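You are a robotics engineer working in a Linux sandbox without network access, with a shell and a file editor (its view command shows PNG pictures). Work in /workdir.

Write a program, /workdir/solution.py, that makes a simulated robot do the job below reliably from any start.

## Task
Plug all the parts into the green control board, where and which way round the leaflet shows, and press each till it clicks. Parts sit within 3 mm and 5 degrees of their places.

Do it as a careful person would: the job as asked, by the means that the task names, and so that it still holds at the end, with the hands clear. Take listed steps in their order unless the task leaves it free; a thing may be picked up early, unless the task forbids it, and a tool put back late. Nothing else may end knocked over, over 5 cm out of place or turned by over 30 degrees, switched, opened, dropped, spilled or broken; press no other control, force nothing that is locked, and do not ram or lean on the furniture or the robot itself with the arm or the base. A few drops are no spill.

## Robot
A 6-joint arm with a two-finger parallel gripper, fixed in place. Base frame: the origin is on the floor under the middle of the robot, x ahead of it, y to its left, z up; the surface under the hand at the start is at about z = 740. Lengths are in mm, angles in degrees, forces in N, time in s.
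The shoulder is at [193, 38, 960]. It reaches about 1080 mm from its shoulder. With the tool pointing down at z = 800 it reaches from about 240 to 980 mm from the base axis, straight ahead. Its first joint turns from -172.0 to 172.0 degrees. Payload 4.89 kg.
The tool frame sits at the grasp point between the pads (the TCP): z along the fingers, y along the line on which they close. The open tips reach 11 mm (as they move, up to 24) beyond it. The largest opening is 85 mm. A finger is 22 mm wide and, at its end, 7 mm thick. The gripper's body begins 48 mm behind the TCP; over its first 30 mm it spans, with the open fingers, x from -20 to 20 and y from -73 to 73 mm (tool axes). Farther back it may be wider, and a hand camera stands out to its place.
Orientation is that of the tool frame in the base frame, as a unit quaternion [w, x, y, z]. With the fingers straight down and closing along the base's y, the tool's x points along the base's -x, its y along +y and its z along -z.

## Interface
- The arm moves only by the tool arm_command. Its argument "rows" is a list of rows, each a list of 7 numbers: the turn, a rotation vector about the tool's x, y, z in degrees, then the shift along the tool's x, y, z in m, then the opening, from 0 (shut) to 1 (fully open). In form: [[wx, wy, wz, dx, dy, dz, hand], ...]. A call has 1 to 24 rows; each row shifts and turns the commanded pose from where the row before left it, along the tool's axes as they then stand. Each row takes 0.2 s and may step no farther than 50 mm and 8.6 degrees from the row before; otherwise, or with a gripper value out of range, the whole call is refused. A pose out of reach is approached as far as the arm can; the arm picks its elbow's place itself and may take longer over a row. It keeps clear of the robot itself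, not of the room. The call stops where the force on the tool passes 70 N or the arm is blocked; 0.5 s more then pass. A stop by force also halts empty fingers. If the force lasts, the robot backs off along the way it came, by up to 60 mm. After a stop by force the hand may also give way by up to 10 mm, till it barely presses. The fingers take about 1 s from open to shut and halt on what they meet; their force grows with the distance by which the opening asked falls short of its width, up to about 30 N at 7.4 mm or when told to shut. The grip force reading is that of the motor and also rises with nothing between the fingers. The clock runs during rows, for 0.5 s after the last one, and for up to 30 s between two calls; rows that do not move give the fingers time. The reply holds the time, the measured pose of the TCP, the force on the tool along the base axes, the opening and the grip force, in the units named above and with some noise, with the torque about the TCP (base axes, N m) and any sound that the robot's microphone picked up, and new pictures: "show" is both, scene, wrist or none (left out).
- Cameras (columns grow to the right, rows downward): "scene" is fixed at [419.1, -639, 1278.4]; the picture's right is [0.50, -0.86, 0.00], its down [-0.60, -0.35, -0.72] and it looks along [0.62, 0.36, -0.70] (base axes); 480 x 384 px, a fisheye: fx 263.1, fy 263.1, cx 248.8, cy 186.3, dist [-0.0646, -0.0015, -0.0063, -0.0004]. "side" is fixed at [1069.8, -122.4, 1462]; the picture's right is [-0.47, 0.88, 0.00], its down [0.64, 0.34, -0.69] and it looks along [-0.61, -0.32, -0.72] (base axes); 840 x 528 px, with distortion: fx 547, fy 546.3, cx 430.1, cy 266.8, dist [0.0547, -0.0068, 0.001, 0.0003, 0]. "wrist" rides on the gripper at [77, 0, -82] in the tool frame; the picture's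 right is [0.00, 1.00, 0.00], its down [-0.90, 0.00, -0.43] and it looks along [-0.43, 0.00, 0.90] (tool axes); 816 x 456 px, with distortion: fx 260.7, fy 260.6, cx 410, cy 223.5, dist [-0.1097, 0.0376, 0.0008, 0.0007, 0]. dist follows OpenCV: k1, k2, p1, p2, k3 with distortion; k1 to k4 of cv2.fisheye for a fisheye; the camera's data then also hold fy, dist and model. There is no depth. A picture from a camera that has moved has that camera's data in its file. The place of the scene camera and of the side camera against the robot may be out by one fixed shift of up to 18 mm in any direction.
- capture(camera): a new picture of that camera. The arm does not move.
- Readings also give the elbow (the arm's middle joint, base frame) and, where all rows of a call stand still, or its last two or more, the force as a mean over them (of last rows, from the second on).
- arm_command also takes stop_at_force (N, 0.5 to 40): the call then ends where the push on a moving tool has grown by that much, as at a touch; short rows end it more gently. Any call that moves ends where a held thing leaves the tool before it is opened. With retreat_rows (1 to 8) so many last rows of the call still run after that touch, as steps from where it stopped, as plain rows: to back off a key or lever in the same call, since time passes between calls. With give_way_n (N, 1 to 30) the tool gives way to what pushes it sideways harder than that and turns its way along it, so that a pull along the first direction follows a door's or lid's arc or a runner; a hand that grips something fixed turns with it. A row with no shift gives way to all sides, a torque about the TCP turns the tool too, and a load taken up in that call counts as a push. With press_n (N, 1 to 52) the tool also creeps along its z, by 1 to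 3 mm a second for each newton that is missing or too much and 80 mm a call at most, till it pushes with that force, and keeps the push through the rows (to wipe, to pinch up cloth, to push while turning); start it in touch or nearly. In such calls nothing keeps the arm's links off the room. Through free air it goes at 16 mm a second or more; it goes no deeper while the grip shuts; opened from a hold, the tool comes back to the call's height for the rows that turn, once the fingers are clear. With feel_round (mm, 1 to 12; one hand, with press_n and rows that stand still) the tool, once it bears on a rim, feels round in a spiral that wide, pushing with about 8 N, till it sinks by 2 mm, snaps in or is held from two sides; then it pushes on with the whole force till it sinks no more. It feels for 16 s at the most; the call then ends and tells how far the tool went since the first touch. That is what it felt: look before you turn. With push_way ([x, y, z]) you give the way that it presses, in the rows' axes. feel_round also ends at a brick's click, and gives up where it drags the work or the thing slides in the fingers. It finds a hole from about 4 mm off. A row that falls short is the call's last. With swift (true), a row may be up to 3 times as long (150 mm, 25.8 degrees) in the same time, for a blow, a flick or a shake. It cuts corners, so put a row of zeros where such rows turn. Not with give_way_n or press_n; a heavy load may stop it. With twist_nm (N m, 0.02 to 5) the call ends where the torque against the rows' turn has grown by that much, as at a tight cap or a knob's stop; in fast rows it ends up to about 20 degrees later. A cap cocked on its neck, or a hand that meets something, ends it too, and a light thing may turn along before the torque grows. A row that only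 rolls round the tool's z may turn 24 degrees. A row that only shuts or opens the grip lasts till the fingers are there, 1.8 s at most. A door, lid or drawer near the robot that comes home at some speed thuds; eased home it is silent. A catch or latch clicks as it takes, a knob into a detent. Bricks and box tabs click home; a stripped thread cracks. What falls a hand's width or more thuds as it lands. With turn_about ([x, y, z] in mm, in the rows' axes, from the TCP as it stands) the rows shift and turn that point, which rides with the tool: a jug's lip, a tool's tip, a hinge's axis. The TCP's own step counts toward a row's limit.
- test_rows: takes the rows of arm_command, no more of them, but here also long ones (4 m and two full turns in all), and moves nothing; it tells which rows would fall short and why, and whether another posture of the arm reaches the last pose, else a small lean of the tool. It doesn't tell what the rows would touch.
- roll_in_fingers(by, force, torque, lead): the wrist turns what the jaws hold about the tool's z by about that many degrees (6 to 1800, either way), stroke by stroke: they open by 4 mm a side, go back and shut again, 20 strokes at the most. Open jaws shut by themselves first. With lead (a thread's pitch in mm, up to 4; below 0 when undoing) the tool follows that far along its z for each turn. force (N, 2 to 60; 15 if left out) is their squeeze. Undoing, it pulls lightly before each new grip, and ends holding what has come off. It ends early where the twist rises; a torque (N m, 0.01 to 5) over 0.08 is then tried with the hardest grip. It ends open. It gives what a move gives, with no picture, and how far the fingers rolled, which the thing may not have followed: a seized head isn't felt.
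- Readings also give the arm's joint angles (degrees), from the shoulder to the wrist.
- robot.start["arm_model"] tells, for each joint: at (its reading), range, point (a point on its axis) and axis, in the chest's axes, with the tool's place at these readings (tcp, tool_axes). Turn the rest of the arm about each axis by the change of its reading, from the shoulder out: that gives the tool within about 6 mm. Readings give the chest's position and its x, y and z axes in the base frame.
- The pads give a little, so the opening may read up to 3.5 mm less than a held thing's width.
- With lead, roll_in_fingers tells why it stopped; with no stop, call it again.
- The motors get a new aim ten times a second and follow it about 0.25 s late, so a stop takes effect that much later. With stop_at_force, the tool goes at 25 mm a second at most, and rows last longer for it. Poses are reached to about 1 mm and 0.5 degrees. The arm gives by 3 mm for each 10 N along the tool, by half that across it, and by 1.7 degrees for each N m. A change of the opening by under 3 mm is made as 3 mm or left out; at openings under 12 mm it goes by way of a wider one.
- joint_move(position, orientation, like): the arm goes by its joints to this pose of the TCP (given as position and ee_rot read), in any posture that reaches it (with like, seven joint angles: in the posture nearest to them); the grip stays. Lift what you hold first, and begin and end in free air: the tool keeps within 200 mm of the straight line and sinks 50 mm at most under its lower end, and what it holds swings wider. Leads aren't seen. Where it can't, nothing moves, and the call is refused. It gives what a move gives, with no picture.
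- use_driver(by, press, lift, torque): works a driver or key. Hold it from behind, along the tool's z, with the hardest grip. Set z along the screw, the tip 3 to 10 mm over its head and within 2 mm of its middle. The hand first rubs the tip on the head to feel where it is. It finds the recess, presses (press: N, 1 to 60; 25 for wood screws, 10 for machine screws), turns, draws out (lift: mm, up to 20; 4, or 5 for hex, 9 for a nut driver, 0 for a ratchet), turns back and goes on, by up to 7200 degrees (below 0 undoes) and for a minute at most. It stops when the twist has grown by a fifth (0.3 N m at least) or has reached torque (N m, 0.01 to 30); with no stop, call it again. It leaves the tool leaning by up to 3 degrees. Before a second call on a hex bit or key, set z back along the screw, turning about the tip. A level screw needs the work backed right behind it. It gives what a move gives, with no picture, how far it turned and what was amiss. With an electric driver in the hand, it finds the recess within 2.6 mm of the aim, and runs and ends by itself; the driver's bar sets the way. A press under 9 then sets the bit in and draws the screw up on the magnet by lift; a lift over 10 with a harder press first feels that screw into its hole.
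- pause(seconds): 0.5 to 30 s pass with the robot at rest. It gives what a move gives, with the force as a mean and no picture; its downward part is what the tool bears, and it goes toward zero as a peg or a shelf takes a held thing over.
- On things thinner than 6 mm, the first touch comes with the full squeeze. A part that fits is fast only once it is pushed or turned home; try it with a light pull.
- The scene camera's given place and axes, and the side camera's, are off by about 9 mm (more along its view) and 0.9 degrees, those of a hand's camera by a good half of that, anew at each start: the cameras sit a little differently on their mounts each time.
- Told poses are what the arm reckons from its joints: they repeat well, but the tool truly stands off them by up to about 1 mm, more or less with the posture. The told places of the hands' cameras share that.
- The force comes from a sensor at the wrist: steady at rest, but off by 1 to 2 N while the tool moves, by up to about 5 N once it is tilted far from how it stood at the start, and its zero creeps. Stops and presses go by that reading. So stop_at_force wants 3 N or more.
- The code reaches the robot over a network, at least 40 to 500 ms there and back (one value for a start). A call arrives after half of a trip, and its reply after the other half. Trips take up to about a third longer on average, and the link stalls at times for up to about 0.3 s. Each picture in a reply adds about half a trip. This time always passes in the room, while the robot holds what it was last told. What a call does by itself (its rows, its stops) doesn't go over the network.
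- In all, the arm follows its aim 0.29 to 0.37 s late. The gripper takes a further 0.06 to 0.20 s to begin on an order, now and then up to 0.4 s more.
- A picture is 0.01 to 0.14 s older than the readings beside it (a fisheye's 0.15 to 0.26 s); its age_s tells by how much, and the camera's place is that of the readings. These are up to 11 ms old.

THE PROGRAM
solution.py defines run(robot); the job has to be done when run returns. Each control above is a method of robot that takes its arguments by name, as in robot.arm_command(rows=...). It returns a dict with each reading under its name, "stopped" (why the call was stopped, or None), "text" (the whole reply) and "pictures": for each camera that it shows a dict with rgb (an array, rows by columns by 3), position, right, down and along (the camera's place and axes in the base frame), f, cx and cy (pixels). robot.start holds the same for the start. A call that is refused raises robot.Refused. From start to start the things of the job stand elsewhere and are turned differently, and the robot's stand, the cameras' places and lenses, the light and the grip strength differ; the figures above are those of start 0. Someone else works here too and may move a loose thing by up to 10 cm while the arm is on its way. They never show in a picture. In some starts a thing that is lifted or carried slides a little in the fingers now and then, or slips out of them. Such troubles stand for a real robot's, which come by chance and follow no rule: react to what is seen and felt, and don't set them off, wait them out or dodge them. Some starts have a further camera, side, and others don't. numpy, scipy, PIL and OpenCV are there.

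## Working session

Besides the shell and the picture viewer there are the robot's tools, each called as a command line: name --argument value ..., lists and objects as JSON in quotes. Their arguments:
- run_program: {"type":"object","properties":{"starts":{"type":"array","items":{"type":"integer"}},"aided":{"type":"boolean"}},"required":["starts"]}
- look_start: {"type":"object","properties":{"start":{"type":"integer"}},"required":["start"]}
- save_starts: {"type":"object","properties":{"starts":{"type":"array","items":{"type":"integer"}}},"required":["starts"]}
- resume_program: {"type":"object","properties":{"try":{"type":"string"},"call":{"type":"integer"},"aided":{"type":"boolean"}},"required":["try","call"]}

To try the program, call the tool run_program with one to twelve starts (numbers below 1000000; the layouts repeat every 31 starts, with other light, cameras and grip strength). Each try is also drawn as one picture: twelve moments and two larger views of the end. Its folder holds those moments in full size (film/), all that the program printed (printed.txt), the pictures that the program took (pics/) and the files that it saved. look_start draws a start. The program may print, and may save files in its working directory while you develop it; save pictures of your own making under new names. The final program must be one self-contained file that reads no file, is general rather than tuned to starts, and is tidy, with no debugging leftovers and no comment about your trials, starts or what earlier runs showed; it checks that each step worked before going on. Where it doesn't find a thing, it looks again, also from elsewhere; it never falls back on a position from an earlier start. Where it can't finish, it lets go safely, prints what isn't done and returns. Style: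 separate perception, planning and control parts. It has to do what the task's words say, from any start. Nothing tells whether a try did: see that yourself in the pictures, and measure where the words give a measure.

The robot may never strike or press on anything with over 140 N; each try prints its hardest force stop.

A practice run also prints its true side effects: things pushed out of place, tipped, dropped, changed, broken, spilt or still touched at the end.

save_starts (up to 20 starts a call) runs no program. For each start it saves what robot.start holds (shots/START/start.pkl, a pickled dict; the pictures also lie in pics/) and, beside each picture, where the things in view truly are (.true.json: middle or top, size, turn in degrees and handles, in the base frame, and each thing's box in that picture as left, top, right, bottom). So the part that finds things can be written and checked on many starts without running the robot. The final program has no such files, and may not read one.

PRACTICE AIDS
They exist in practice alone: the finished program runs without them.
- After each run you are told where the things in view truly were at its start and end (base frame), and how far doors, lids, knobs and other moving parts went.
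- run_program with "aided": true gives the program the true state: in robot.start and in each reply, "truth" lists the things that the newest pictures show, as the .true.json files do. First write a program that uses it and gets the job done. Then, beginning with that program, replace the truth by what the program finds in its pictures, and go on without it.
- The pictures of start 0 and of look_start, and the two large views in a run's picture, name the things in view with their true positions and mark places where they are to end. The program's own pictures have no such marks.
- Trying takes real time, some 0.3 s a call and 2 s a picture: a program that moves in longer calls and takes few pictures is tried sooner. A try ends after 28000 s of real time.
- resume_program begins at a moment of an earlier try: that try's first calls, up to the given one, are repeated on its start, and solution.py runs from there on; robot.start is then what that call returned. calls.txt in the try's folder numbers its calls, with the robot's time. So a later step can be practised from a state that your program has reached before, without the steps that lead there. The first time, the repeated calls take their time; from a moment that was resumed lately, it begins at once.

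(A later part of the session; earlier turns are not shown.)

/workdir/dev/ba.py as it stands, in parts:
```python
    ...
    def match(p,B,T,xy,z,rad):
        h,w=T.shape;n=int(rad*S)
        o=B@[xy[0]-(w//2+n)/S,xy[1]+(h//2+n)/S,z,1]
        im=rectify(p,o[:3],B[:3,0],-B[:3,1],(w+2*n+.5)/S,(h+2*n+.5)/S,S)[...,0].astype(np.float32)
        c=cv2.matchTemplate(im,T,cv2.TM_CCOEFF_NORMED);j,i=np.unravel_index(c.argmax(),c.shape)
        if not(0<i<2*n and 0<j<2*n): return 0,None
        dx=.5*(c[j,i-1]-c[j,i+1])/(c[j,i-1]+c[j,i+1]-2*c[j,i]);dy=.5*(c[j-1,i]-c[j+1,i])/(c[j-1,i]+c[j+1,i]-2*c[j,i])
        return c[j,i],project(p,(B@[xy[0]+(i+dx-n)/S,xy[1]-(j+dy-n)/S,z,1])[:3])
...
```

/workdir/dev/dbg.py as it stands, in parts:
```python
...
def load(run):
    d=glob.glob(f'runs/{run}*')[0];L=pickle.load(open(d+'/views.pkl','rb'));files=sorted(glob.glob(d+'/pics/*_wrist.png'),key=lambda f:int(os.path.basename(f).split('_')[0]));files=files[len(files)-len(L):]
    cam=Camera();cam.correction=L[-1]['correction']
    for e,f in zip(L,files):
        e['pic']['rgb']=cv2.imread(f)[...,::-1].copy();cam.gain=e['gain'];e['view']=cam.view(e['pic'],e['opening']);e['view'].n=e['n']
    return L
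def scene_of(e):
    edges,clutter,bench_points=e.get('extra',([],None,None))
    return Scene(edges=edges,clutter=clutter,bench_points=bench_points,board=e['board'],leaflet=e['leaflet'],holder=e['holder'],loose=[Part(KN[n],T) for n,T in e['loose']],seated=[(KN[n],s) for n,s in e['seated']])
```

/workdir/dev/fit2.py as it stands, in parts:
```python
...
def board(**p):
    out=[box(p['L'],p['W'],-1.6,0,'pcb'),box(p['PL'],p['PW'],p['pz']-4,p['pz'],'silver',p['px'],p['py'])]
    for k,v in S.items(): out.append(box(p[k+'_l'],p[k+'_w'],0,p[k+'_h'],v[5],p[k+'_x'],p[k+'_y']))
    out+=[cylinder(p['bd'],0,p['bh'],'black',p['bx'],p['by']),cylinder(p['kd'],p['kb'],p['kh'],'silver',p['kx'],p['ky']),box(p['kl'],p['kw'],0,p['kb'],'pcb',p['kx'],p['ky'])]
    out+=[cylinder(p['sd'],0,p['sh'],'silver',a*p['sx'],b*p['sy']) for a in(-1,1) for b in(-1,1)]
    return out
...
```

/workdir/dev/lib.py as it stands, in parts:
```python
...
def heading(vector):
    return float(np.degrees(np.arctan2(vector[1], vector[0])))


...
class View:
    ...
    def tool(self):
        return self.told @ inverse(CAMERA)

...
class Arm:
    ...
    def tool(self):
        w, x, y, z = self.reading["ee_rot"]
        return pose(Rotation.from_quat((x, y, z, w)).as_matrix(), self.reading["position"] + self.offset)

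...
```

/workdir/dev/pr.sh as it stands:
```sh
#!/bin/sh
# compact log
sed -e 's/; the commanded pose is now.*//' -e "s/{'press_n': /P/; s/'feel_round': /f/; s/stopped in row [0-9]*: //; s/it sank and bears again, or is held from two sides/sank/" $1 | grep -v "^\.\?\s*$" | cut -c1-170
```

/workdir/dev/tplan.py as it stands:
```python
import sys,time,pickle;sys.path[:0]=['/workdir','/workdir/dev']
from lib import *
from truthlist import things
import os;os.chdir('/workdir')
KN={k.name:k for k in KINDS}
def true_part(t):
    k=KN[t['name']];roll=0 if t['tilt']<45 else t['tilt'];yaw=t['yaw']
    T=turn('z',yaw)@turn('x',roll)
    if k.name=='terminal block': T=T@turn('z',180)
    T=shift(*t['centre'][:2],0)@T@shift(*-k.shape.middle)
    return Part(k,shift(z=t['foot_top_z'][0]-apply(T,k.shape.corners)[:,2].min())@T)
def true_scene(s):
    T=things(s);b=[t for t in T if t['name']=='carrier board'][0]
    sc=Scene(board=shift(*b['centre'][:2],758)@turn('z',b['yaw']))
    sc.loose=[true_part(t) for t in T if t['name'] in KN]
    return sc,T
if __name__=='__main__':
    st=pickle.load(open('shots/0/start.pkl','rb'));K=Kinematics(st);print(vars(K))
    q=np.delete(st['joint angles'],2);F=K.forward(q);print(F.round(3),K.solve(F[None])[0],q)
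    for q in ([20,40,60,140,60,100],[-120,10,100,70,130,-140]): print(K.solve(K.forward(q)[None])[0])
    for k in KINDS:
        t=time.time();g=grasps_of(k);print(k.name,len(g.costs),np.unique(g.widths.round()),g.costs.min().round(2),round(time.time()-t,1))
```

```bash
cd /workdir; sed -n 135,170p runs/025_start35/printed.txt | cut -c1-230; grep -n -B12 -A4 "pressed.*False" runs/025_start38/printed.txt | cut -c1-200 | head -60; grep -c "pressed.*True" runs/02[1345]*/printed.txt | awk -F: '{s+=$2} END {print s}';  grep "pressed.*False" runs/01[78]*/printed.txt runs/02[1345]*/printed.txt | cut -c1-170
```

```text
== terminal block call 382 t 1012.1 loose 9 cpu 173
  v99 study terminal block [ev 1524 c 0.67 o 0.59 q 0.39 s 1414] up [ 0.    1.   -0.01] moved 0.15 0.00
  v99 plan terminal block bench [20.6] [1.07] [1.3] lean 30.55 then 60.00 tips 1.87
  v100 confirm [ 0.    0.   -0.    0.22 -0.   -0.45] [ev 934 c 0.49 o 0.82 q 0.40 s 887]
  v100 touch 1.87 0.02
  v100 grip 20.90 20.60 [-1.3, 0.8, 0.5] [ 0.25  0.01  0.29  0.01 -0.45  0.02]
DROP terminal block share 0.15 at [-121.49  -66.02   58.9 ] world [ 717.96 -435.63  797.17] up [ 0.16 -0.97  0.16] call 399
terminal block: dropped on purpose
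  v102 board [ 0.01  0.21 -0.61  0.  ] 9
  v103 found terminal block [ 742.01 -397.31  746.33] [ev 1515 c 0.68 o 0.77 q 0.52 s 1753]
  v105 study terminal block [ev 1653 c 0.74 o 0.89 q 0.65 s 2336] up [-0.    1.   -0.01] moved 0.28 0.00
  v105 plan terminal block socket [20.59] [2.06] [2.73] lean 45.55 then 45.00 tips 1.24
  v106 confirm [ 0.   -0.15  0.    0.18 -0.01 -0.65] [ev 1365 c 0.62 o 0.56 q 0.35 s 1086]
  v106 touch 1.24 0.24
  v106 grip 20.90 20.59 [1.1, -0.8, -1.5] [-0.07  0.   -0.33  0.07  0.01 -0.38]
  v108 in hand 0.00 [0. 0. 0.] 0.7742415 down [0.71 0.   0.71]
  v108 board [ 0.01 -0.3   0.37  0.  ] 4
   #434 t1153.6 {'press_n': 20.0} heard=snap went=None F=[-2.3, 4.3, 20.7] w=20.9 :: None
  v108 pressed terminal block True part in seat frame [-0.2   0.25  0.13 -0.4  -0.42 -0.65]
== terminal block call 438 t 1161.2 loose 8 cpu 207
  v110 study terminal block [ev 1634 c 0.71 o 0.85 q 0.60 s 2166] up [-0.    1.   -0.01] moved 0.20 0.00
  v110 plan terminal block socket [20.6] [1.06] [0.81] lean 50.55 then 40.00 tips 0.60
  v111 confirm [-0.    0.17 -0.   -0.12 -0.02 -1.81] [ev 948 c 0.48 o 0.36 q 0.17 s 375]
  v111 touch 0.60 0.06
  v111 grip 20.90 20.60 [-0.3, -0.3, -2.9] [-0.02  0.2  -0.    0.22 -0.24  0.33]
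  v113 in hand 0.00 [0. 0. 0.] 0.9423617 down [ 0.64 -0.    0.77]
  v113 board [ 0.   -0.26 -0.12  0.  ] 4
  v113 enter [-0.35  0.13  3.92]
   #464 t1218.1 {'press_n': 10.0} heard=None went=None F=[-2.0, 1.9, 10.4] w=20.9 :: None
  v113 enter [-0.15 -0.07  3.72]
   #465 t1224.5 {'press_n': 10.0, 'feel_round': 3.0} heard=None went=[-0.5, -0.1, -4.2] F=[-1.1, 1.4, 3.2] w=20.9 :: stopped in row 2: it sank and bears again, or is held from two sides; the commanded pose is now the 
   #466 t1226.8 {'press_n': 20.0} heard=None went=None F=[-3.2, 3.3, 20.0] w=20.9 :: None
   #467 t1229.1 {'press_n': 32.0} heard=None went=None F=[-4.5, 4.5, 31.5] w=20.9 :: None
  v113 pressed terminal block False part in seat frame [-0.71 -0.29  0.25  0.02 -0.12 -0.7 ]
  v114 in hand 0.00 [0. 0. 0.] 0.9716425 down [0.64 0.   0.77]
  v114 board [-0.02  0.35  0.18  0.  ] 4
203-  v119 found terminal block [ 691.59 -518.15  779.96] [ev 785 c 0.62 o 0.92 q 0.57 s 852]
204-  v121 study terminal block [ev 675 c 0.70 o 0.83 q 0.59 s 810] up [ 0.01 -0.1   1.  ] moved 30.70 0.00
205-  v121 plan terminal block socket [20.6] [0.69] [0.35] lean 5.65 then 0.00 tips 27.00
206-  v122 confirm [-0.58  0.75 -0.05 -0.28 -0.07 -0.19] [ev 660 c 0.73 o 0.79 q 0.58 s 807]
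207-  v122 touch 26.73 None
208-  v122 grip 20.80 20.60 [0.4, -0.1, -0.1] [ 0.31 -0.01  0.06  0.28  0.27 -0.12]
209-  v124 in hand 0.00 [0. 0. 0.] 0.84761375 down [-0.  0.  1.]
210-  v124 board [ 0.   -0.38 -0.24  0.  ] 12
211-  v124 enter [-0.69  0.23  6.47]
212-   #561 t1230.7 {'press_n': 10.0} heard=None went=None F=[-2.3, 0.2, 9.3] w=20.8 :: None
213-   #562 t1232.7 {'press_n': 20.0} heard=None went=None F=[-3.9, 2.3, 19.5] w=20.8 :: None
214-   #563 t1234.6 {'press_n': 32.0} heard=None went=None F=[-7.1, 4.9, 30.7] w=20.8 :: None
215:  v124 pressed terminal block False part in seat frame [ 0.4  -0.08  0.1  -0.34  1.07 -0.13]
216-== terminal block call 569 t 1243.5 loose 6 cpu 282
217-  v126 study terminal block [ev 1785 c 0.77 o 0.86 q 0.67 s 2604] up [-0.    1.   -0.01] moved 0.20 0.00
218-  v126 plan terminal block bench [19.75] [0.43] [0.22] lean 10.02 then 10.02 tips 3.00
219-  v127 confirm [ 0.    0.41 -0.    0.57 -0.   -0.01] [ev 1660 c 0.72 o 0.76 q 0.55 s 2041]
218
runs/021_start54/printed.txt:  v140 pressed distance sensor False part in seat frame [-0.22  0.08  0.2  -0.27 -0.67 15.23]
runs/021_start54/printed.txt:  v141 pressed distance sensor False part in seat frame [ 0.24 -0.04 -0.26  0.09  0.82 15.41]
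runs/021_start54/printed.txt:  v142 pressed distance sensor False part in seat frame [-0.22  0.08  0.19 -0.41 -0.6  15.13]
runs/023_start2/printed.txt:  v310 pressed speed knob False part in seat frame [ 0.38 -0.04 -0.95  3.49  0.13 12.34]
runs/025_start35/printed.txt:  v113 pressed terminal block False part in seat frame [-0.71 -0.29  0.25  0.02 -0.12 -0.7 ]
runs/025_start35/printed.txt:  v114 pressed terminal block False part in seat frame [-0.27  0.4   0.01 -0.02  0.1  -0.17]
runs/025_start35/printed.txt:  v115 pressed terminal block False part in seat frame [-0.14 -0.14  0.09  0.17  0.36 -0.23]
runs/025_start37/printed.txt:  v293 pressed relay False part in seat frame [ 0.12 -0.19  0.15  0.1   1.07 -2.97]
runs/025_start38/printed.txt:  v124 pressed terminal block False part in seat frame [ 0.4  -0.08  0.1  -0.34  1.07 -0.13]
```

```bash
cd /workdir; ls runs/025_start38; sed -n 556,572p runs/025_start38/calls.txt | cut -c1-330; sed -n 195,222p runs/025_start38/printed.txt | cut -c1-200; cat truthlist.py | head -30
```

```text
calls.txt
film
film.png
pics
printed.txt
solution.py
views.pkl
556 1223.9 s arm_command
557 1224.8 s arm_command
558 1225.7 s arm_command
559 1226.7 s arm_command
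560 1228.7 s arm_command
561 1230.7 s arm_command
562 1232.7 s arm_command
563 1234.6 s arm_command
564 1236.6 s arm_command
565 1237.9 s arm_command
566 1239.3 s arm_command
567 1240.6 s arm_command
568 1242.4 s arm_command
569 1243.5 s arm_command
570 1245.5 s arm_command
571 1246.4 s arm_command
572 1250.0 s arm_command
  v116 study terminal block [ev 1673 c 0.73 o 0.84 q 0.62 s 2294] up [-0.    1.   -0.01] moved 0.28 0.00
  v116 plan terminal block socket [20.59] [1.38] [1.12] lean 55.55 then 35.00 tips 0.60
  v117 confirm [ 0.    0.44 -0.    0.03 -0.   -0.25] [ev 1395 c 0.62 o 0.58 q 0.36 s 1268]
  v117 touch 0.60 None
  v117 grip 20.80 20.59 [-0.9, 1.3, 3.3] [ 0.12 -0.17 -0.08 -0.02 -0.05 -0.14]
DROP terminal block share 0.87 at [-38.92  30.66  77.04] world [ 691.6  -518.15  808.29] up [-0.1   0.19  0.98] call 530
terminal block: dropped on purpose
  v119 board [-0.35  1.08  0.45  0.  ] 10
  v119 found terminal block [ 691.59 -518.15  779.96] [ev 785 c 0.62 o 0.92 q 0.57 s 852]
  v121 study terminal block [ev 675 c 0.70 o 0.83 q 0.59 s 810] up [ 0.01 -0.1   1.  ] moved 30.70 0.00
  v121 plan terminal block socket [20.6] [0.69] [0.35] lean 5.65 then 0.00 tips 27.00
  v122 confirm [-0.58  0.75 -0.05 -0.28 -0.07 -0.19] [ev 660 c 0.73 o 0.79 q 0.58 s 807]
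  v122 touch 26.73 None
  v122 grip 20.80 20.60 [0.4, -0.1, -0.1] [ 0.31 -0.01  0.06  0.28  0.27 -0.12]
  v124 in hand 0.00 [0. 0. 0.] 0.84761375 down [-0.  0.  1.]
  v124 board [ 0.   -0.38 -0.24  0.  ] 12
  v124 enter [-0.69  0.23  6.47]
   #561 t1230.7 {'press_n': 10.0} heard=None went=None F=[-2.3, 0.2, 9.3] w=20.8 :: None
   #562 t1232.7 {'press_n': 20.0} heard=None went=None F=[-3.9, 2.3, 19.5] w=20.8 :: None
   #563 t1234.6 {'press_n': 32.0} heard=None went=None F=[-7.1, 4.9, 30.7] w=20.8 :: None
  v124 pressed terminal block False part in seat frame [ 0.4  -0.08  0.1  -0.34  1.07 -0.13]
== terminal block call 569 t 1243.5 loose 6 cpu 282
  v126 study terminal block [ev 1785 c 0.77 o 0.86 q 0.67 s 2604] up [-0.    1.   -0.01] moved 0.20 0.00
  v126 plan terminal block bench [19.75] [0.43] [0.22] lean 10.02 then 10.02 tips 3.00
  v127 confirm [ 0.    0.41 -0.    0.57 -0.   -0.01] [ev 1660 c 0.72 o 0.76 q 0.55 s 2041]
  v127 touch 3.00 None
  v127 grip 20.00 19.75 [0.6, 0.9, 0.0] [-0.06  0.12  0.07  0.12 -0.85 -0.46]
DROP terminal block share 0.99 at [162.71 -81.5   46.84] world [ 494.02 -401.7   787.77] up [-0. -1. -0.] call 588
import json,glob,sys
def things(s):
    out={}
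    for f in glob.glob(f'shots/{s}/pics/*.true.json'):
        for t in json.load(open(f))['things']:
            if 'size' in t: out[(t['name'],tuple(t['centre']))]=t
    return sorted(out.values(),key=lambda t:t['name'])
if __name__=='__main__':
    for s in sys.argv[1:]:
        print('==',s)
        for t in things(s):
            print('  ',t['name'],t['centre'],t['size'],t['yaw'],t['tilt'],t['foot_top_z'],{k:v for k,v in t.items() if k not in('name','centre','size','yaw','tilt','foot_top_z','box')})
```

```bash
cd /workdir; grep -h "pressed" runs/01[78]*/printed.txt runs/02[1345]*/printed.txt | sed 's/.*pressed //' | python3 -c "
import sys,re,collections,numpy as np
D=collections.defaultdict(list)
for l in sys.stdin:
    m=re.match(r'(.*) (True|False) part in seat frame \[(.*)\]',l)
    if m and m[2]=='True': D[m[1]].append([float(x) for x in m[3].split()])
np.set_printoptions(precision=2,suppress=True)
for k,v in D.items():
    v=np.array(v); print(k,len(v),'mean',v.mean(0),'sd',v.std(0),'zrange',v[:,5].min(),v[:,5].max(), 'lat max',np.abs(v[:,3:5]).max(0))
"; grep -h "heard=" runs/01[78]*/printed.txt runs/02[1345]*/printed.txt | sed 's/.*t[0-9.]* //; s/ went=.*//' | sort | uniq -c | sort -rn
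```

```text
processor module 31 mean [ 0.14  0.03  0.   -0.05 -0.13 -0.4 ] sd [0.46 0.49 0.54 0.39 0.24 0.36] zrange -1.9 0.3 lat max [0.79 0.62]
motor driver 61 mean [ 0.36  0.29  0.01 -0.03 -0.16 -0.36] sd [0.57 0.68 0.29 0.63 0.35 0.44] zrange -2.1 0.71 lat max [1.98 1.22]
radio module 30 mean [ 0.1   0.21  0.07 -0.35 -0.24 -0.31] sd [0.51 0.77 0.4  0.41 0.45 0.45] zrange -2.0 0.52 lat max [1.12 1.84]
relay 59 mean [ 0.14  0.15 -0.04 -0.01  0.   -0.47] sd [0.24 0.52 0.41 0.31 0.65 0.79] zrange -3.86 0.77 lat max [1.01 2.32]
terminal block 58 mean [ 0.08  0.06  0.06 -0.04 -0.27 -0.45] sd [0.33 0.27 0.35 0.29 0.62 0.67] zrange -3.36 1.1 lat max [1.33 2.34]
blade fuse 28 mean [ 0.02  0.02 -0.01  0.01  0.02 -1.11] sd [0.25 0.24 0.36 0.19 0.42 0.53] zrange -2.34 -0.34 lat max [0.45 0.86]
display module 28 mean [ 0.19  0.08  0.05 -0.14 -0.01 -0.41] sd [0.39 0.35 0.19 0.28 0.36 0.37] zrange -1.6 0.7 lat max [1.01 1.12]
buzzer 27 mean [ 0.1   0.01 -0.   -0.   -0.06 -0.52] sd [0.15 0.2  0.22 0.29 0.42 0.43] zrange -1.8 0.52 lat max [0.78 1.21]
distance sensor 26 mean [ 0.1   0.09  0.05 -0.18  0.57 -0.13] sd [0.2  0.22 0.21 0.25 0.52 0.61] zrange -1.54 1.11 lat max [0.85 1.68]
speed knob 26 mean [ 0.02  0.03  0.06 -0.28 -0.01 -0.46] sd [0.2  0.21 0.24 0.29 0.21 0.45] zrange -1.81 0.19 lat max [0.75 0.58]
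    319 {'press_n': 20.0} heard=snap
    239 {'press_n': 10.0} heard=None
     98 sank and bears again, or is held from two sides; the commanded pose is now the 
     28 {'press_n': 10.0} heard=snap
     22 {'press_n': 3.0} heard=None
     18 the tool; the commanded pose is now the measured one
     16 {'press_n': 20.0} heard=None
     11 {'press_n': 32.0} heard=snap
      5 {'press_n': 32.0} heard=None
      3 {} heard=thud
      1 {'press_n': 10.0, 'feel_round': 3.0} heard=None
```

```bash
cd /workdir; grep -B5 "fingertips" runs/0[12]*/printed.txt | cut -c1-190 | tail -60; grep -h "pressed" runs/02[1345]*/printed.txt | awk '{ if ($NF+0 < -1.7 || $(NF-1)+0 < -1.7) print }' | head -30
```

```text
runs/022_start3/printed.txt-  v33 board [ 0.   -0.09 -0.6   0.  ] 8
runs/022_start3/printed.txt-  v33 found motor driver [445.38 562.58 772.47] [ev 471 c 0.69 o 0.83 q 0.57 s 627]
runs/022_start3/printed.txt-  v35 study motor driver [ev 399 c 0.64 o 0.79 q 0.50 s 393] up [0. 0. 1.] moved 2.59 False
runs/022_start3/printed.txt-  v36 confirm [ 0.01  0.04 -0.07 -0.01  0.06 -0.07] [ev 472 c 0.51 o 0.62 q 0.31 s 382]
runs/022_start3/printed.txt-   #139 t292.8 {'press_n': 20.0} heard=snap went=None F=[-3.1, -4.0, 20.2] w=0.0 :: None
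runs/022_start3/printed.txt:  v36 fingertips True -0.39
--
runs/022_start3/printed.txt-  v75 board [-0.   -0.29 -0.18  0.  ] 7
runs/022_start3/printed.txt-  v75 found relay [493.44 562.78 772.16] [ev 1472 c 0.87 o 1.00 q 0.86 s 2089]
runs/022_start3/printed.txt-  v77 study relay [ev 1566 c 0.78 o 0.87 q 0.68 s 1806] up [ 0.01 -0.02  1.  ] moved 2.13 False
runs/022_start3/printed.txt-  v78 confirm [ 0.11  0.03  0.11 -0.02  0.06 -0.07] [ev 1752 c 0.79 o 0.91 q 0.73 s 2151]
runs/022_start3/printed.txt-   #331 t679.0 {'press_n': 20.0} heard=snap went=None F=[-4.3, -3.4, 21.1] w=0.0 :: None
runs/022_start3/printed.txt:  v78 fingertips True -0.37
--
runs/022_start5/printed.txt-  v32 board [ 0.   -0.06  0.32  0.  ] 8
runs/022_start5/printed.txt-  v32 found motor driver [ 610.47 -535.31  778.7 ] [ev 454 c 0.69 o 0.61 q 0.42 s 473]
runs/022_start5/printed.txt-  v34 study motor driver [ev 422 c 0.70 o 0.56 q 0.39 s 390] up [ 0.08 -0.04  1.  ] moved 8.59 False
runs/022_start5/printed.txt-  v35 confirm [ 0.95 -0.13 -0.23  0.04  0.31 -0.14] [ev 267 c 0.38 o 0.50 q 0.19 s 136]
runs/022_start5/printed.txt-   #129 t312.7 {'press_n': 20.0} heard=snap went=None F=[-0.8, 3.0, 19.5] w=0.0 :: None
runs/022_start5/printed.txt:  v35 fingertips True -2.53
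--
runs/023_start3/printed.txt-  v67 board [-0.13 -0.49  0.3   0.  ] 7
runs/023_start3/printed.txt-  v67 found relay [493.02 561.99 773.69] [ev 1416 c 0.86 o 0.99 q 0.85 s 1987]
runs/023_start3/printed.txt-  v69 study relay [ev 2006 c 0.76 o 0.86 q 0.65 s 2251] up [-0.01  0.01  1.  ] moved 3.32 0.00
runs/023_start3/printed.txt-  v70 confirm [-0.92  0.15  0.31 -0.07 -0.2   0.06] [ev 1980 c 0.74 o 0.77 q 0.57 s 1983]
runs/023_start3/printed.txt-   #313 t647.9 {'press_n': 20.0} heard=snap went=None F=[-3.8, -5.2, 20.0] w=0.0 :: None
runs/023_start3/printed.txt:  v70 fingertips True -0.27
  v24 pressed motor driver True part in seat frame [ 1.16  0.43  0.3   1.98 -0.37 -2.1 ]
  v66 pressed blade fuse True part in seat frame [ 0.5   0.61 -0.99  0.05 -0.59 -2.09]
  v42 pressed relay True part in seat frame [ 0.31  0.   -0.14 -0.08  1.21 -3.86]
  v82 pressed buzzer True part in seat frame [-0.16 -0.08 -0.2   0.   -0.03 -1.8 ]
  v68 pressed relay True part in seat frame [ 0.23 -0.07  1.76 -0.05  0.83 -2.26]
  v132 pressed relay True part in seat frame [-0.23  0.14  0.35 -0.06 -2.16 -1.71]
  v137 pressed relay True part in seat frame [ 0.43  0.79  0.27  0.31 -2.32 -1.97]
  v157 pressed terminal block True part in seat frame [-0.3  -0.08  0.07 -0.25 -2.34 -2.4 ]
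  v162 pressed terminal block True part in seat frame [-0.69  1.19  1.29 -0.52 -1.6  -3.36]
  v82 pressed radio module True part in seat frame [-1.06 -1.48  1.69 -0.41 -1.84 -0.68]
  v293 pressed relay False part in seat frame [ 0.12 -0.19  0.15  0.1   1.07 -2.97]
  v351 pressed blade fuse True part in seat frame [ 0.   -0.36 -0.21 -0.28  0.49 -1.73]
  v145 pressed blade fuse True part in seat frame [-0.31 -0.21  0.19  0.45 -0.77 -2.34]
```

```bash
cd /workdir; dev/pr.sh runs/025_start37/printed.txt | grep -n -B22 -A6 "slipped out" | head -90
```

```text
33-  v19 plan motor driver socket [17.8] [0.5] [0.26] lean 0.00 then 0.00 tips 7.54
34-  v20 confirm [ 0.    0.    1.04 -0.64  0.03  0.  ] [ev 578 c 0.60 o 0.40 q 0.24 s 348]
35-  v20 touch 7.54 None
36-  v20 grip 18.00 17.80 [-0.1, -0.5, 0.9] [ 0.23  0.11 -0.27 -0.07  0.42 -0.39]
37-DROP motor driver share 0.13 at [252.93 -87.08  48.71] world [ 251.55 -448.8   778.04] up [-0. -0.  1.] call 75
38-motor driver: dropped on purpose
39-  v22 board [0. 0. 0. 0.] 0
40-  v23 refind [0.   0.26 0.02 0.  ] 12
41-  v24 found motor driver [ 254.73 -409.    750.34] [ev 1585 c 0.71 o 0.62 q 0.44 s 1264]
42-  v26 study motor driver [ev 1712 c 0.75 o 0.61 q 0.46 s 1446] up [-0.  0. -1.] moved 0.20 0.00
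43-  v26 plan motor driver bench [17.8] [1.02] [0.68] lean 25.00 then 60.28 tips 2.69
44-  v27 confirm [ 0.   -0.    1.78 -0.5  -0.45  0.  ] [ev 959 c 0.58 o 0.57 q 0.33 s 653]
45-  v27 touch 2.69 None
46-  v27 grip 18.00 17.80 [1.3, 1.4, 1.3] [-0.    0.4  -0.3  -0.58  0.11 -0.59]
47-  v29 in hand 0.00 [0. 0. 0.] 0.68170583 down [-0.87  0.    0.49]
48-  v29 set down bench -0.65
49-  v31 study motor driver [ev 710 c 0.60 o 0.59 q 0.36 s 516] up [ 1.   -0.   -0.08] moved 0.67 0.00
50-  v31 plan motor driver socket [17.8] [1.2] [0.56] lean 29.72 then 65.00 tips 2.79
51-  v32 confirm [ 1.16  0.   -0.1  -0.11  0.13 -1.28] [ev 558 c 0.63 o 0.60 q 0.38 s 499]
52-  v32 touch 2.79 None
53-  v32 grip 18.00 17.80 [-1.2, -0.2, 1.1] [-0.26  0.06 -0.26  0.02  0.36  0.08]
54-   #126 t314.6 {} heard=None went=None F=[-0.1, 1.2, 1.5] w=0.0 :: the held thing left the tool
55:motor driver: the part has slipped out of the fingers
56-   #127 t315.5 {} heard=thud went=None F=[-0.2, 1.1, 1.4] w=0.0 :: None
57-  v34 board [-0.    0.33 -0.36  0.  ] 3
58-  v66 study motor driver [ev -1060 c 0.22 o 0.23 q 0.05 s 0] up [-0.28 -0.13  0.95] moved 4.47 0.00
59-  v68 study motor driver [ev -1323 c 0.19 o 0.16 q 0.03 s 0] up [-0.25 -0.14  0.96] moved 3.82 0.00
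60-  v70 study motor driver [ev 590 c 0.74 o 0.52 q 0.38 s 487] up [-0. -0.  1.] moved 0.46 0.00
61-  v70 plan motor driver socket [17.8] [0.5] [0.26] lean 0.00 then 0.00 tips 7.54
--
152-  v291 confirm [-0.    0.15 -0.33 -0.1   0.06  0.01] [ev 1524 c 0.65 o 0.79 q 0.52 s 1420]
153-  v291 touch 29.84 None
154-  v291 grip 19.10 18.78 [-1.0, -1.6, -0.4] [ 0.02  0.28  0.02  0.43 -0.56  0.9 ]
155-  v293 in hand 0.00 [-0.35  0.    3.41] 0.604725 down [0.25 0.   0.97]
156-  v293 board [ 0.07 -0.18 -0.49  0.  ] 9
157-  v293 enter [-0.02 -0.33  6.21]
158-   #814 t1987.0 P10.0} heard=None went=None F=[-2.1, -0.5, 10.6] w=18.7 :: None
159-   #815 t1988.9 P20.0} heard=None went=None F=[-2.3, -5.4, 19.0] w=18.7 :: None
160-   #816 t1990.9 P32.0} heard=None went=None F=[-4.2, -2.1, 29.2] w=18.7 :: None
161-  v293 pressed relay False part in seat frame [ 0.12 -0.19  0.15  0.1   1.07 -2.97]
162-  v294 in hand 2.00 [-2.01  0.   -5.89] 0.5183002 down [0.26 0.   0.97]
163-  v294 board [-0.03  0.02  0.2   0.  ] 10
164-relay: the part gives way in the fingers
165-  v295 in hand 28.00 [-2.28  0.    6.57] 0.8509935 down [ 0.28 -0.    0.96]
166-  v296 in hand -12.00 [-0.03  0.   -1.72] 0.80333287 down [0.7  0.01 0.71]
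167-  v296 set down bench -1.32
168-  v298 study relay [ev 1598 c 0.78 o 0.74 q 0.58 s 1599] up [0. 0. 1.] moved 7.73 0.00
169-  v298 plan relay socket [15.2] [0.47] [0.24] lean 0.00 then 0.00 tips 9.01
170-  v299 confirm [-0.    0.    0.25 -0.19  0.04  0.  ] [ev 1743 c 0.83 o 0.88 q 0.73 s 2157]
171-  v299 touch 9.01 None
172-  v299 grip 15.50 15.20 [-0.4, 0.9, 1.3] [-0.06  0.22 -0.22 -0.11  0.16  0.2 ]
173-   #852 t2054.6 {} heard=None went=None F=[-0.9, 0.8, 0.7] w=0.0 :: the held thing left the tool
174:relay: the part has slipped out of the fingers
175-  v301 board [-0.03  0.26  0.26  0.  ] 8
176-  v301 found relay [ 331.72 -529.56  750.99] [ev 1304 c 0.80 o 0.93 q 0.74 s 1633]
177-  v303 study relay [ev 1594 c 0.80 o 0.85 q 0.68 s 1808] up [0. 0. 1.] moved 0.26 0.00
178-  v303 plan relay socket [15.2] [0.47] [0.24] lean 0.00 then 0.00 tips 9.01
179-  v304 confirm [ 0.    0.    0.04 -0.19 -0.07  0.  ] [ev 1350 c 0.65 o 0.86 q 0.56 s 1343]
180-  v304 touch 9.01 None
```

```bash
cd /workdir; cat > dev/t40.py <<'E'
from dbg import *
L=load('025_start37')
for i in range(29,37):
    e=L[i];v=e['view'];print(i,e['n'],e['who'][-3:],'tool',v.tool[:3,3],'z',v.tool[:3,2],'hold',e['hold'] and e['hold'][0])
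e=L[33];sc=scene_of(e);print('board',sc.board[:3,3],heading(sc.board[:3,0]),'edges',sc.edges)
print('leaflet',sc.leaflet[:3,3])
print('bp',sc.bench_points.min(0),sc.bench_points.max(0))
E
python3 dev/t40.py; sed -n 120,130p runs/025_start37/calls.txt; ls runs/025_start37/film
```

```text
29 104 ['set_down', 'arrive', 'arrive'] tool [ 659.81 -388.08  800.81] z [-0.   -0.87 -0.49] hold motor driver
30 112 ['find', 'study', 'look_at'] tool [ 660.33 -345.2   801.89] z [-0.01 -0.18 -0.98] hold None
31 114 ['find', 'study', 'look_at'] tool [ 684.67 -415.94  825.01] z [ 0.35  0.27 -0.9 ] hold None
32 116 ['carry', 'pick', 'confirm'] tool [ 659.96 -424.34  805.15] z [ 0.01  0.5  -0.87] hold None
33 124 ['handle', 'carry', 'pick'] tool [ 659.79 -423.53  768.94] z [-0.    0.5  -0.87] hold motor driver
34 129 ['find', 'seek', 'look_at'] tool [ 626.05 -395.64  876.01] z [-0.05 -0.18 -0.98] hold None
35 131 ['seek', 'search', 'look_at'] tool [ 458.95 -301.91  854.47] z [ 0.02  0.03 -1.  ] hold None
36 133 ['seek', 'search', 'look_at'] tool [ 315.29 -350.77  835.74] z [ 0.4   0.18 -0.9 ] hold None
board [ 487.87 -573.56  757.84] 171.1964355947571 edges [(array([0.02, 1.  , 0.  ]), np.float64(-289.8979339418912), 15.0), (array([ 1.  , -0.02,  0.  ]), np.float64(737.8901277165075), 110.0)]
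leaflet [ 387.57 -732.31  739.84]
bp [ 214.33 -679.28  739.84] [ 696.66 -355.32  739.84]
120 304.3 s arm_command
121 306.2 s arm_command
122 307.2 s arm_command
123 308.8 s arm_command
124 309.8 s arm_command
125 312.2 s arm_command
126 314.6 s arm_command
127 315.5 s arm_command
128 318.6 s arm_command
129 319.6 s arm_command
130 323.6 s arm_command
00_0s.png
01_97s.png
02_178s.png
03_374s.png
04_577s.png
05_991s.png
06_1224s.png
07_1679s.png
08_2063s.png
09_2825s.png
10_3298s.png
11_3674s.png
```

View /workdir/runs/025_start37/film.png

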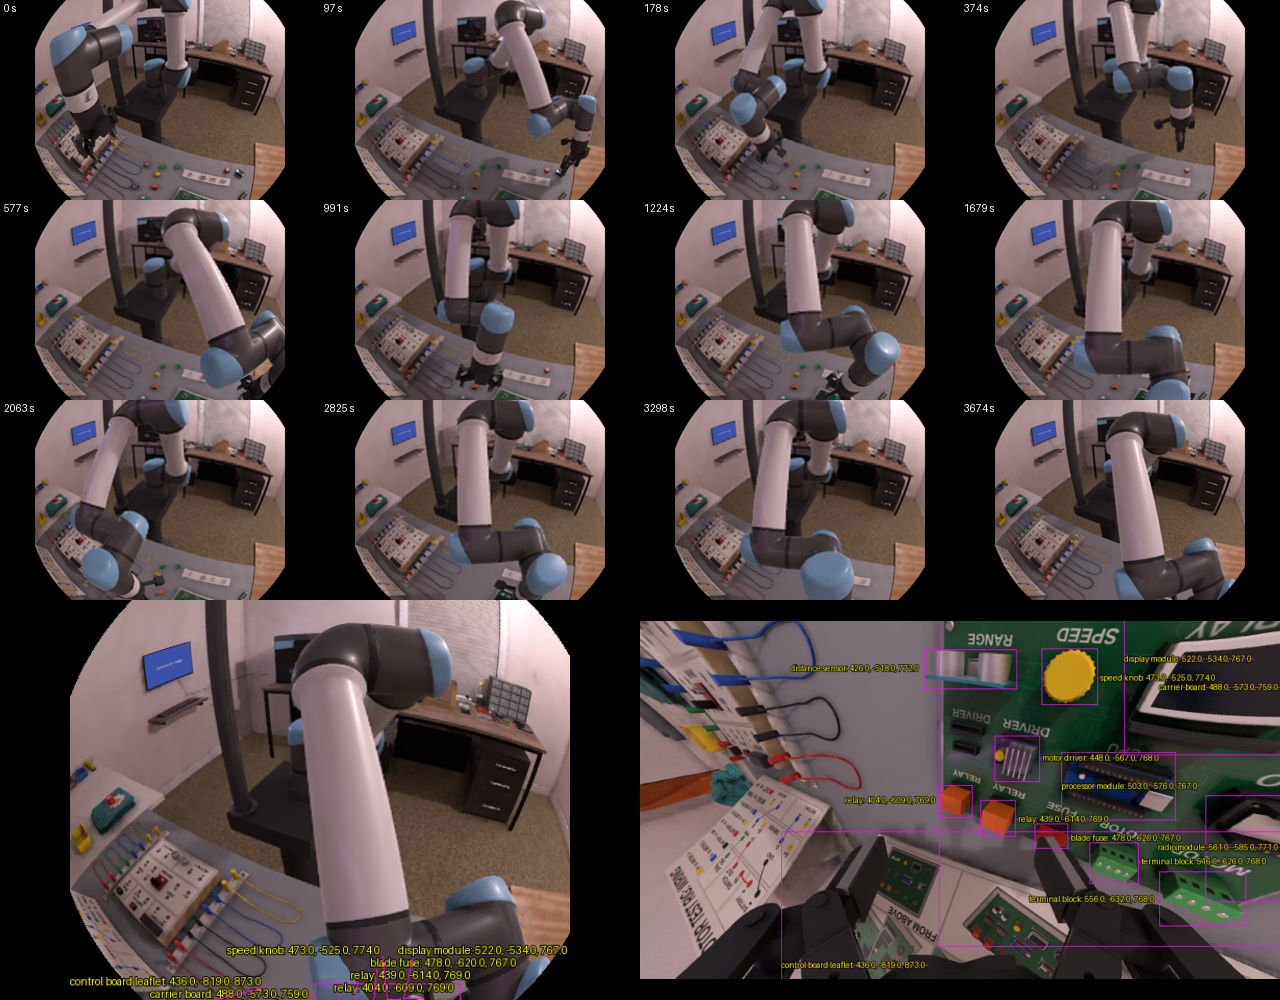

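```bash
cd /workdir; dev/pr.sh runs/025_start42/printed.txt | awk '/== radio/{c++} c==1' | head -110
```

```text
== radio module call 205 t 479.9 loose 10 cpu 112
  v49 study radio module [ev 2016 c 0.76 o 0.67 q 0.50 s 1900] up [-0.  1.  0.] moved 0.31 0.00
  v49 plan radio module bench [29.7] [1.56] [2.39] lean 25.00 then 65.00 tips 0.60
  v50 confirm [ 0.   -0.03  0.   -0.17  0.   -0.28] [ev 1345 c 0.66 o 0.68 q 0.45 s 1126]
  v50 touch 0.60 None
  v50 grip 30.00 29.70 [-0.1, 0.0, 1.9] [-0.35  0.08 -0.03 -0.39  0.13 -0.96]
   #220 t518.5 {} heard=None went=None F=[-0.5, -0.4, 1.0] w=0.0 :: the held thing left the tool
radio module: the part has slipped out of the fingers
  v52 board [0. 0. 0. 0.] 0
  v53 refind [ 0.02 -0.44  0.39  0.  ] 12
  v53 found radio module [ 962.67 -436.94  748.25] [ev 1478 c 0.76 o 0.81 q 0.61 s 1580]
  v55 study radio module [ev 1993 c 0.77 o 0.79 q 0.61 s 2131] up [-0. -1.  0.] moved 0.58 0.00
  v55 drag [ 962.21 -437.09  748.25] [ -7.76 -28.98   0.  ] 758.84 lean 30.00
  v56 confirm [ 0.    0.16 -0.    0.13  0.    0.26] [ev 1993 c 0.78 o 0.76 q 0.59 s 2060]
   #234 t555.6 P3.0} heard=None went=None F=[-0.4, 0.6, 1.4] w=0.0 :: None
  v56 dragged [ -7.2 -29.2  -2. ] [-0.4, 0.6, 1.4]
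  v57 refind [-0.01 -0.05 -0.2   0.  ] 12
  v59 study radio module [ev 1300 c 0.75 o 0.32 q 0.24 s 657] up [-0.39  0.   -0.92] moved 31.95 0.00
  v60 study radio module [ev 1441 c 0.75 o 0.30 q 0.23 s 701] up [ 0.36 -0.18 -0.91] moved 31.12 0.00
  v61 study radio module [ev 1132 c 0.69 o 0.36 q 0.25 s 664] up [-0.39  0.   -0.92] moved 35.63 0.00
  v61 plan radio module bench [17.8] [0.36] [0.19] lean 22.89 then 22.89 tips 3.25
  v62 confirm [-1.9  -0.   -4.49  0.95  0.03 -0.4 ] [ev 1703 c 0.79 o 0.43 q 0.34 s 1164]
radio module: the fingers met something on the way down
  v64 study radio module [ev 1792 c 0.76 o 0.74 q 0.56 s 1829] up [-0. -1.  0.] moved 13.89 0.00
  v64 drag [ 964.89 -440.17  748.25] [-15.   -25.98   0.  ] 758.84 lean 30.00
  v65 confirm [ 0.    0.46 -0.    0.03  0.    0.1 ] [ev 1996 c 0.76 o 0.72 q 0.55 s 1945]
   #260 t643.7 P3.0} heard=None went=None F=[0.0, 1.1, 1.1] w=0.0 :: None
  v65 dragged [-15.1 -26.1   0.8] [0.0, 1.1, 1.1]
  v66 refind [ 0.01 -0.13 -0.19  0.  ] 12
  v68 study radio module [ev 1450 c 0.74 o 0.81 q 0.60 s 1603] up [-0. -1.  0.] moved 18.63 0.00
  v68 drag [ 959.31 -450.09  748.25] [-21.21 -21.21   0.  ] 758.84 lean 30.00
  v69 confirm [-0.    0.3   0.    0.24  0.    0.03] [ev 1999 c 0.77 o 0.78 q 0.60 s 2111]
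   #274 t682.1 P3.0} heard=None went=None F=[0.0, 0.6, 2.0] w=0.0 :: None
  v69 dragged [-21.  -21.3  -0.2] [0.0, 0.6, 2.0]
  v70 refind [ 0.   -0.01  0.36  0.  ] 12
  v72 study radio module [ev 1291 c 0.73 o 0.41 q 0.30 s 840] up [-0.39  0.   -0.92] moved 35.57 0.00
  v72 plan radio module bench [26.38] [17.93] [10.31] lean 33.39 then 65.00 tips 3.13
  v73 confirm [ 0.62  0.    1.46 -0.03 -0.24  0.01] [ev 793 c 0.58 o 0.38 q 0.22 s 410]
  v73 touch 3.13 None
  v73 grip 5.10 26.38 [-0.9, -2.0, 8.6] [ 0.79  0.16  0.07 -0.38 -3.03 -4.68]
radio module: the fingers closed to 5.1 mm, not 26.4
  v75 study radio module [ev 1799 c 0.77 o 0.79 q 0.61 s 1887] up [ 0. -1.  0.] moved 14.16 0.00
  v75 drag [ 950.94 -443.77  748.25] [-15.   -25.98   0.  ] 758.84 lean 30.00
  v76 confirm [-0.    0.34  0.    0.29  0.    0.29] [ev 2022 c 0.80 o 0.79 q 0.63 s 2199]
   #300 t755.5 P3.0} heard=None went=None F=[-0.2, 0.7, 1.7] w=0.0 :: None
  v76 dragged [-15.1 -25.9  -1.3] [-0.2, 0.7, 1.7]
  v77 refind [-0.01 -0.11 -0.3   0.  ] 12
  v79 study radio module [ev 1516 c 0.76 o 0.80 q 0.60 s 1490] up [ 0. -1.  0.] moved 22.21 0.00
  v79 drag [ 948.49 -451.07  748.25] [-25.98 -15.     0.  ] 758.84 lean 30.00
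  v80 confirm [-0.    0.71 -0.    0.11  0.    0.08] [ev 2052 c 0.80 o 0.85 q 0.68 s 2379]
   #313 t792.6 P3.0} heard=None went=None F=[0.3, 1.0, 1.7] w=0.0 :: None
  v80 dragged [-25.5 -15.1   0.8] [0.3, 1.0, 1.7]
  v81 refind [-0.    0.15  0.37  0.  ] 12
  v83 study radio module [ev 1761 c 0.85 o 0.36 q 0.30 s 1068] up [-0.39  0.   -0.92] moved 29.64 0.00
  v83 plan radio module bench [26.38] [17.93] [10.31] lean 33.39 then 65.00 tips 3.13
  v84 confirm [ 1.53  0.    3.62  0.22  0.03 -0.09] [ev 765 c 0.60 o 0.33 q 0.20 s 375]
  v84 touch 3.13 None
  v84 grip 0.00 26.38 [-0.2, 0.3, 1.3] [-0.08  0.15  0.19 -0.01  0.24 -0.15]
radio module: the fingers closed to 0.0 mm, not 26.4
  v86 study radio module [ev 1632 c 0.75 o 0.76 q 0.57 s 1597] up [-0. -1.  0.] moved 19.60 0.00
  v86 drag [ 955.01 -451.92  748.25] [-21.21 -21.21   0.  ] 758.84 lean 30.00
  v87 confirm [ 0.    0.38 -0.    0.16  0.    0.16] [ev 2053 c 0.77 o 0.78 q 0.60 s 2152]
   #342 t868.9 P3.0} heard=None went=None F=[0.0, 0.6, 1.3] w=0.0 :: None
  v87 dragged [-21.3 -20.3  -2.3] [0.0, 0.6, 1.3]
  v88 refind [ 0.   -0.12 -0.38  0.  ] 12
  v90 study radio module [ev 1309 c 0.74 o 0.38 q 0.28 s 812] up [-0.39 -0.   -0.92] moved 32.21 0.00
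  v91 study radio module [ev 1516 c 0.77 o 0.67 q 0.52 s 1051] up [-0.03 -0.29 -0.96] moved 36.21 0.00
  v91 plan radio module bench [16.19] [1.3] [1.06] lean 27.36 then 42.89 tips 6.48
  v92 confirm [-1.12  1.62 -0.15 -0.08 -0.16 -0.14] [ev 1331 c 0.69 o 0.38 q 0.26 s 773]
  v92 touch 7.20 None
  v92 grip 2.70 16.19 [-0.2, 2.4, 5.5] [ 0.07 -0.27  0.   -0.33  0.14 -2.75]
radio module: the fingers closed to 2.7 mm, not 16.2
  v94 study radio module [ev 2465 c 0.86 o 0.80 q 0.69 s 2809] up [-0.39  0.01 -0.92] moved 18.48 0.00
  v94 plan radio module bench [17.8] [0.61] [1.07] lean 22.17 then 22.11 tips 3.33
  v95 confirm [ 0.36 -0.06 -0.13  0.33 -0.03 -0.05] [ev 946 c 0.55 o 0.80 q 0.44 s 783]
  v95 touch 3.37 None
  v95 grip 18.00 17.80 [0.0, 1.1, 1.6] [-0.11  0.12 -0.05 -0.15  0.22  0.51]
  v97 in hand 0.00 [0. 0. 0.] 0.8692249 down [0.37 0.   0.93]
  v97 set down bench 0.51
FAILED radio module
== relay call 388 t 991.4 loose 10 cpu 231
  v99 study relay [ev 1538 c 0.72 o 0.81 q 0.58 s 1299] up [-0.  1.  0.] moved 0.42 0.00
  v99 plan relay socket [18.8] [1.26] [1.33] lean 40.00 then 50.00 tips 0.60
  v100 confirm [-0.    0.78  0.   -0.29  0.   -1.22] [ev 1150 c 0.53 o 0.80 q 0.42 s 923]
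  v100 touch 0.60 0.34
  v100 grip 18.90 18.80 [-0.4, 1.3, 2.3] [-0.07 -0.04  0.06 -0.32  0.02  0.27]
DROP relay share 0.50 at [100.57  -8.03  85.9 ] world [ 648.69 -553.56  818.64] up [0.54 0.6  0.59] call 403
relay: dropped on purpose
  v102 board [-0.04  0.36 -0.04  0.  ] 8
  v102 found relay [ 461.   -558.05  768.71] [ev 1734 c 0.72 o 0.60 q 0.43 s 1409]
  v104 study relay [ev 1619 c 0.73 o 0.73 q 0.53 s 1569] up [ 0.   -1.   -0.01] moved 36.25 0.00
  v104 found buzzer [ 431.93 -575.25  748.71] [ev 472 c 0.82 o 0.28 q 0.23 s 307]
  v104 plan relay socket [18.79] [1.72] [2.01] lean 55.52 then 35.00 tips 5.60
  v105 confirm [ 0.52  1.4   0.17 -0.56  1.35  0.06] [ev 1236 c 0.60 o 0.81 q 0.49 s 1109]
  v105 touch 4.46 None
  v105 grip 18.90 18.79 [-1.6, -0.6, -1.3] [-0.03  0.07  0.03  0.01 -0.36 -0.32]
  v107 in hand 0.00 [0. 0. 0.] 0.867122 down [0.57 0.   0.82]
  v107 board [ 0.11 -0.1   0.01  0.  ] 6
  v107 enter [0.12 0.35 3.62]
   #430 t1083.5 P10.0} heard=None went=None F=[-2.6, 2.5, 9.9] w=18.9 :: None
   #431 t1085.6 P20.0} heard=snap went=None F=[-5.1, 4.0, 18.1] w=18.9 :: None
  v107 pressed relay True part in seat frame [ 0.34  0.15 -0.53  0.02  0.53 -0.36]
== relay call 435 t 1092.0 loose 10 cpu 251
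  v109 study relay [ev 1886 c 0.80 o 0.86 q 0.68 s 2200] up [0. 1. 0.] moved 0.41 0.00
  v109 plan relay socket [18.8] [0.94] [0.73] lean 55.00 then 35.00 tips 0.60
  v110 confirm [ 0.    0.41 -0.    0.08  0.   -0.2 ] [ev 1290 c 0.64 o 0.84 q 0.54 s 1246]
  v110 touch 0.60 0.08
  v110 grip 18.90 18.80 [-1.5, -1.3, 1.7] [-0.14 -0.08  0.08 -0.59  0.5  -0.27]
  v112 in hand 0.00 [0.16 0.   3.81] 0.8603609 down [0.58 0.   0.82]
  v112 board [0.02 0.07 0.07 0.  ] 6
```

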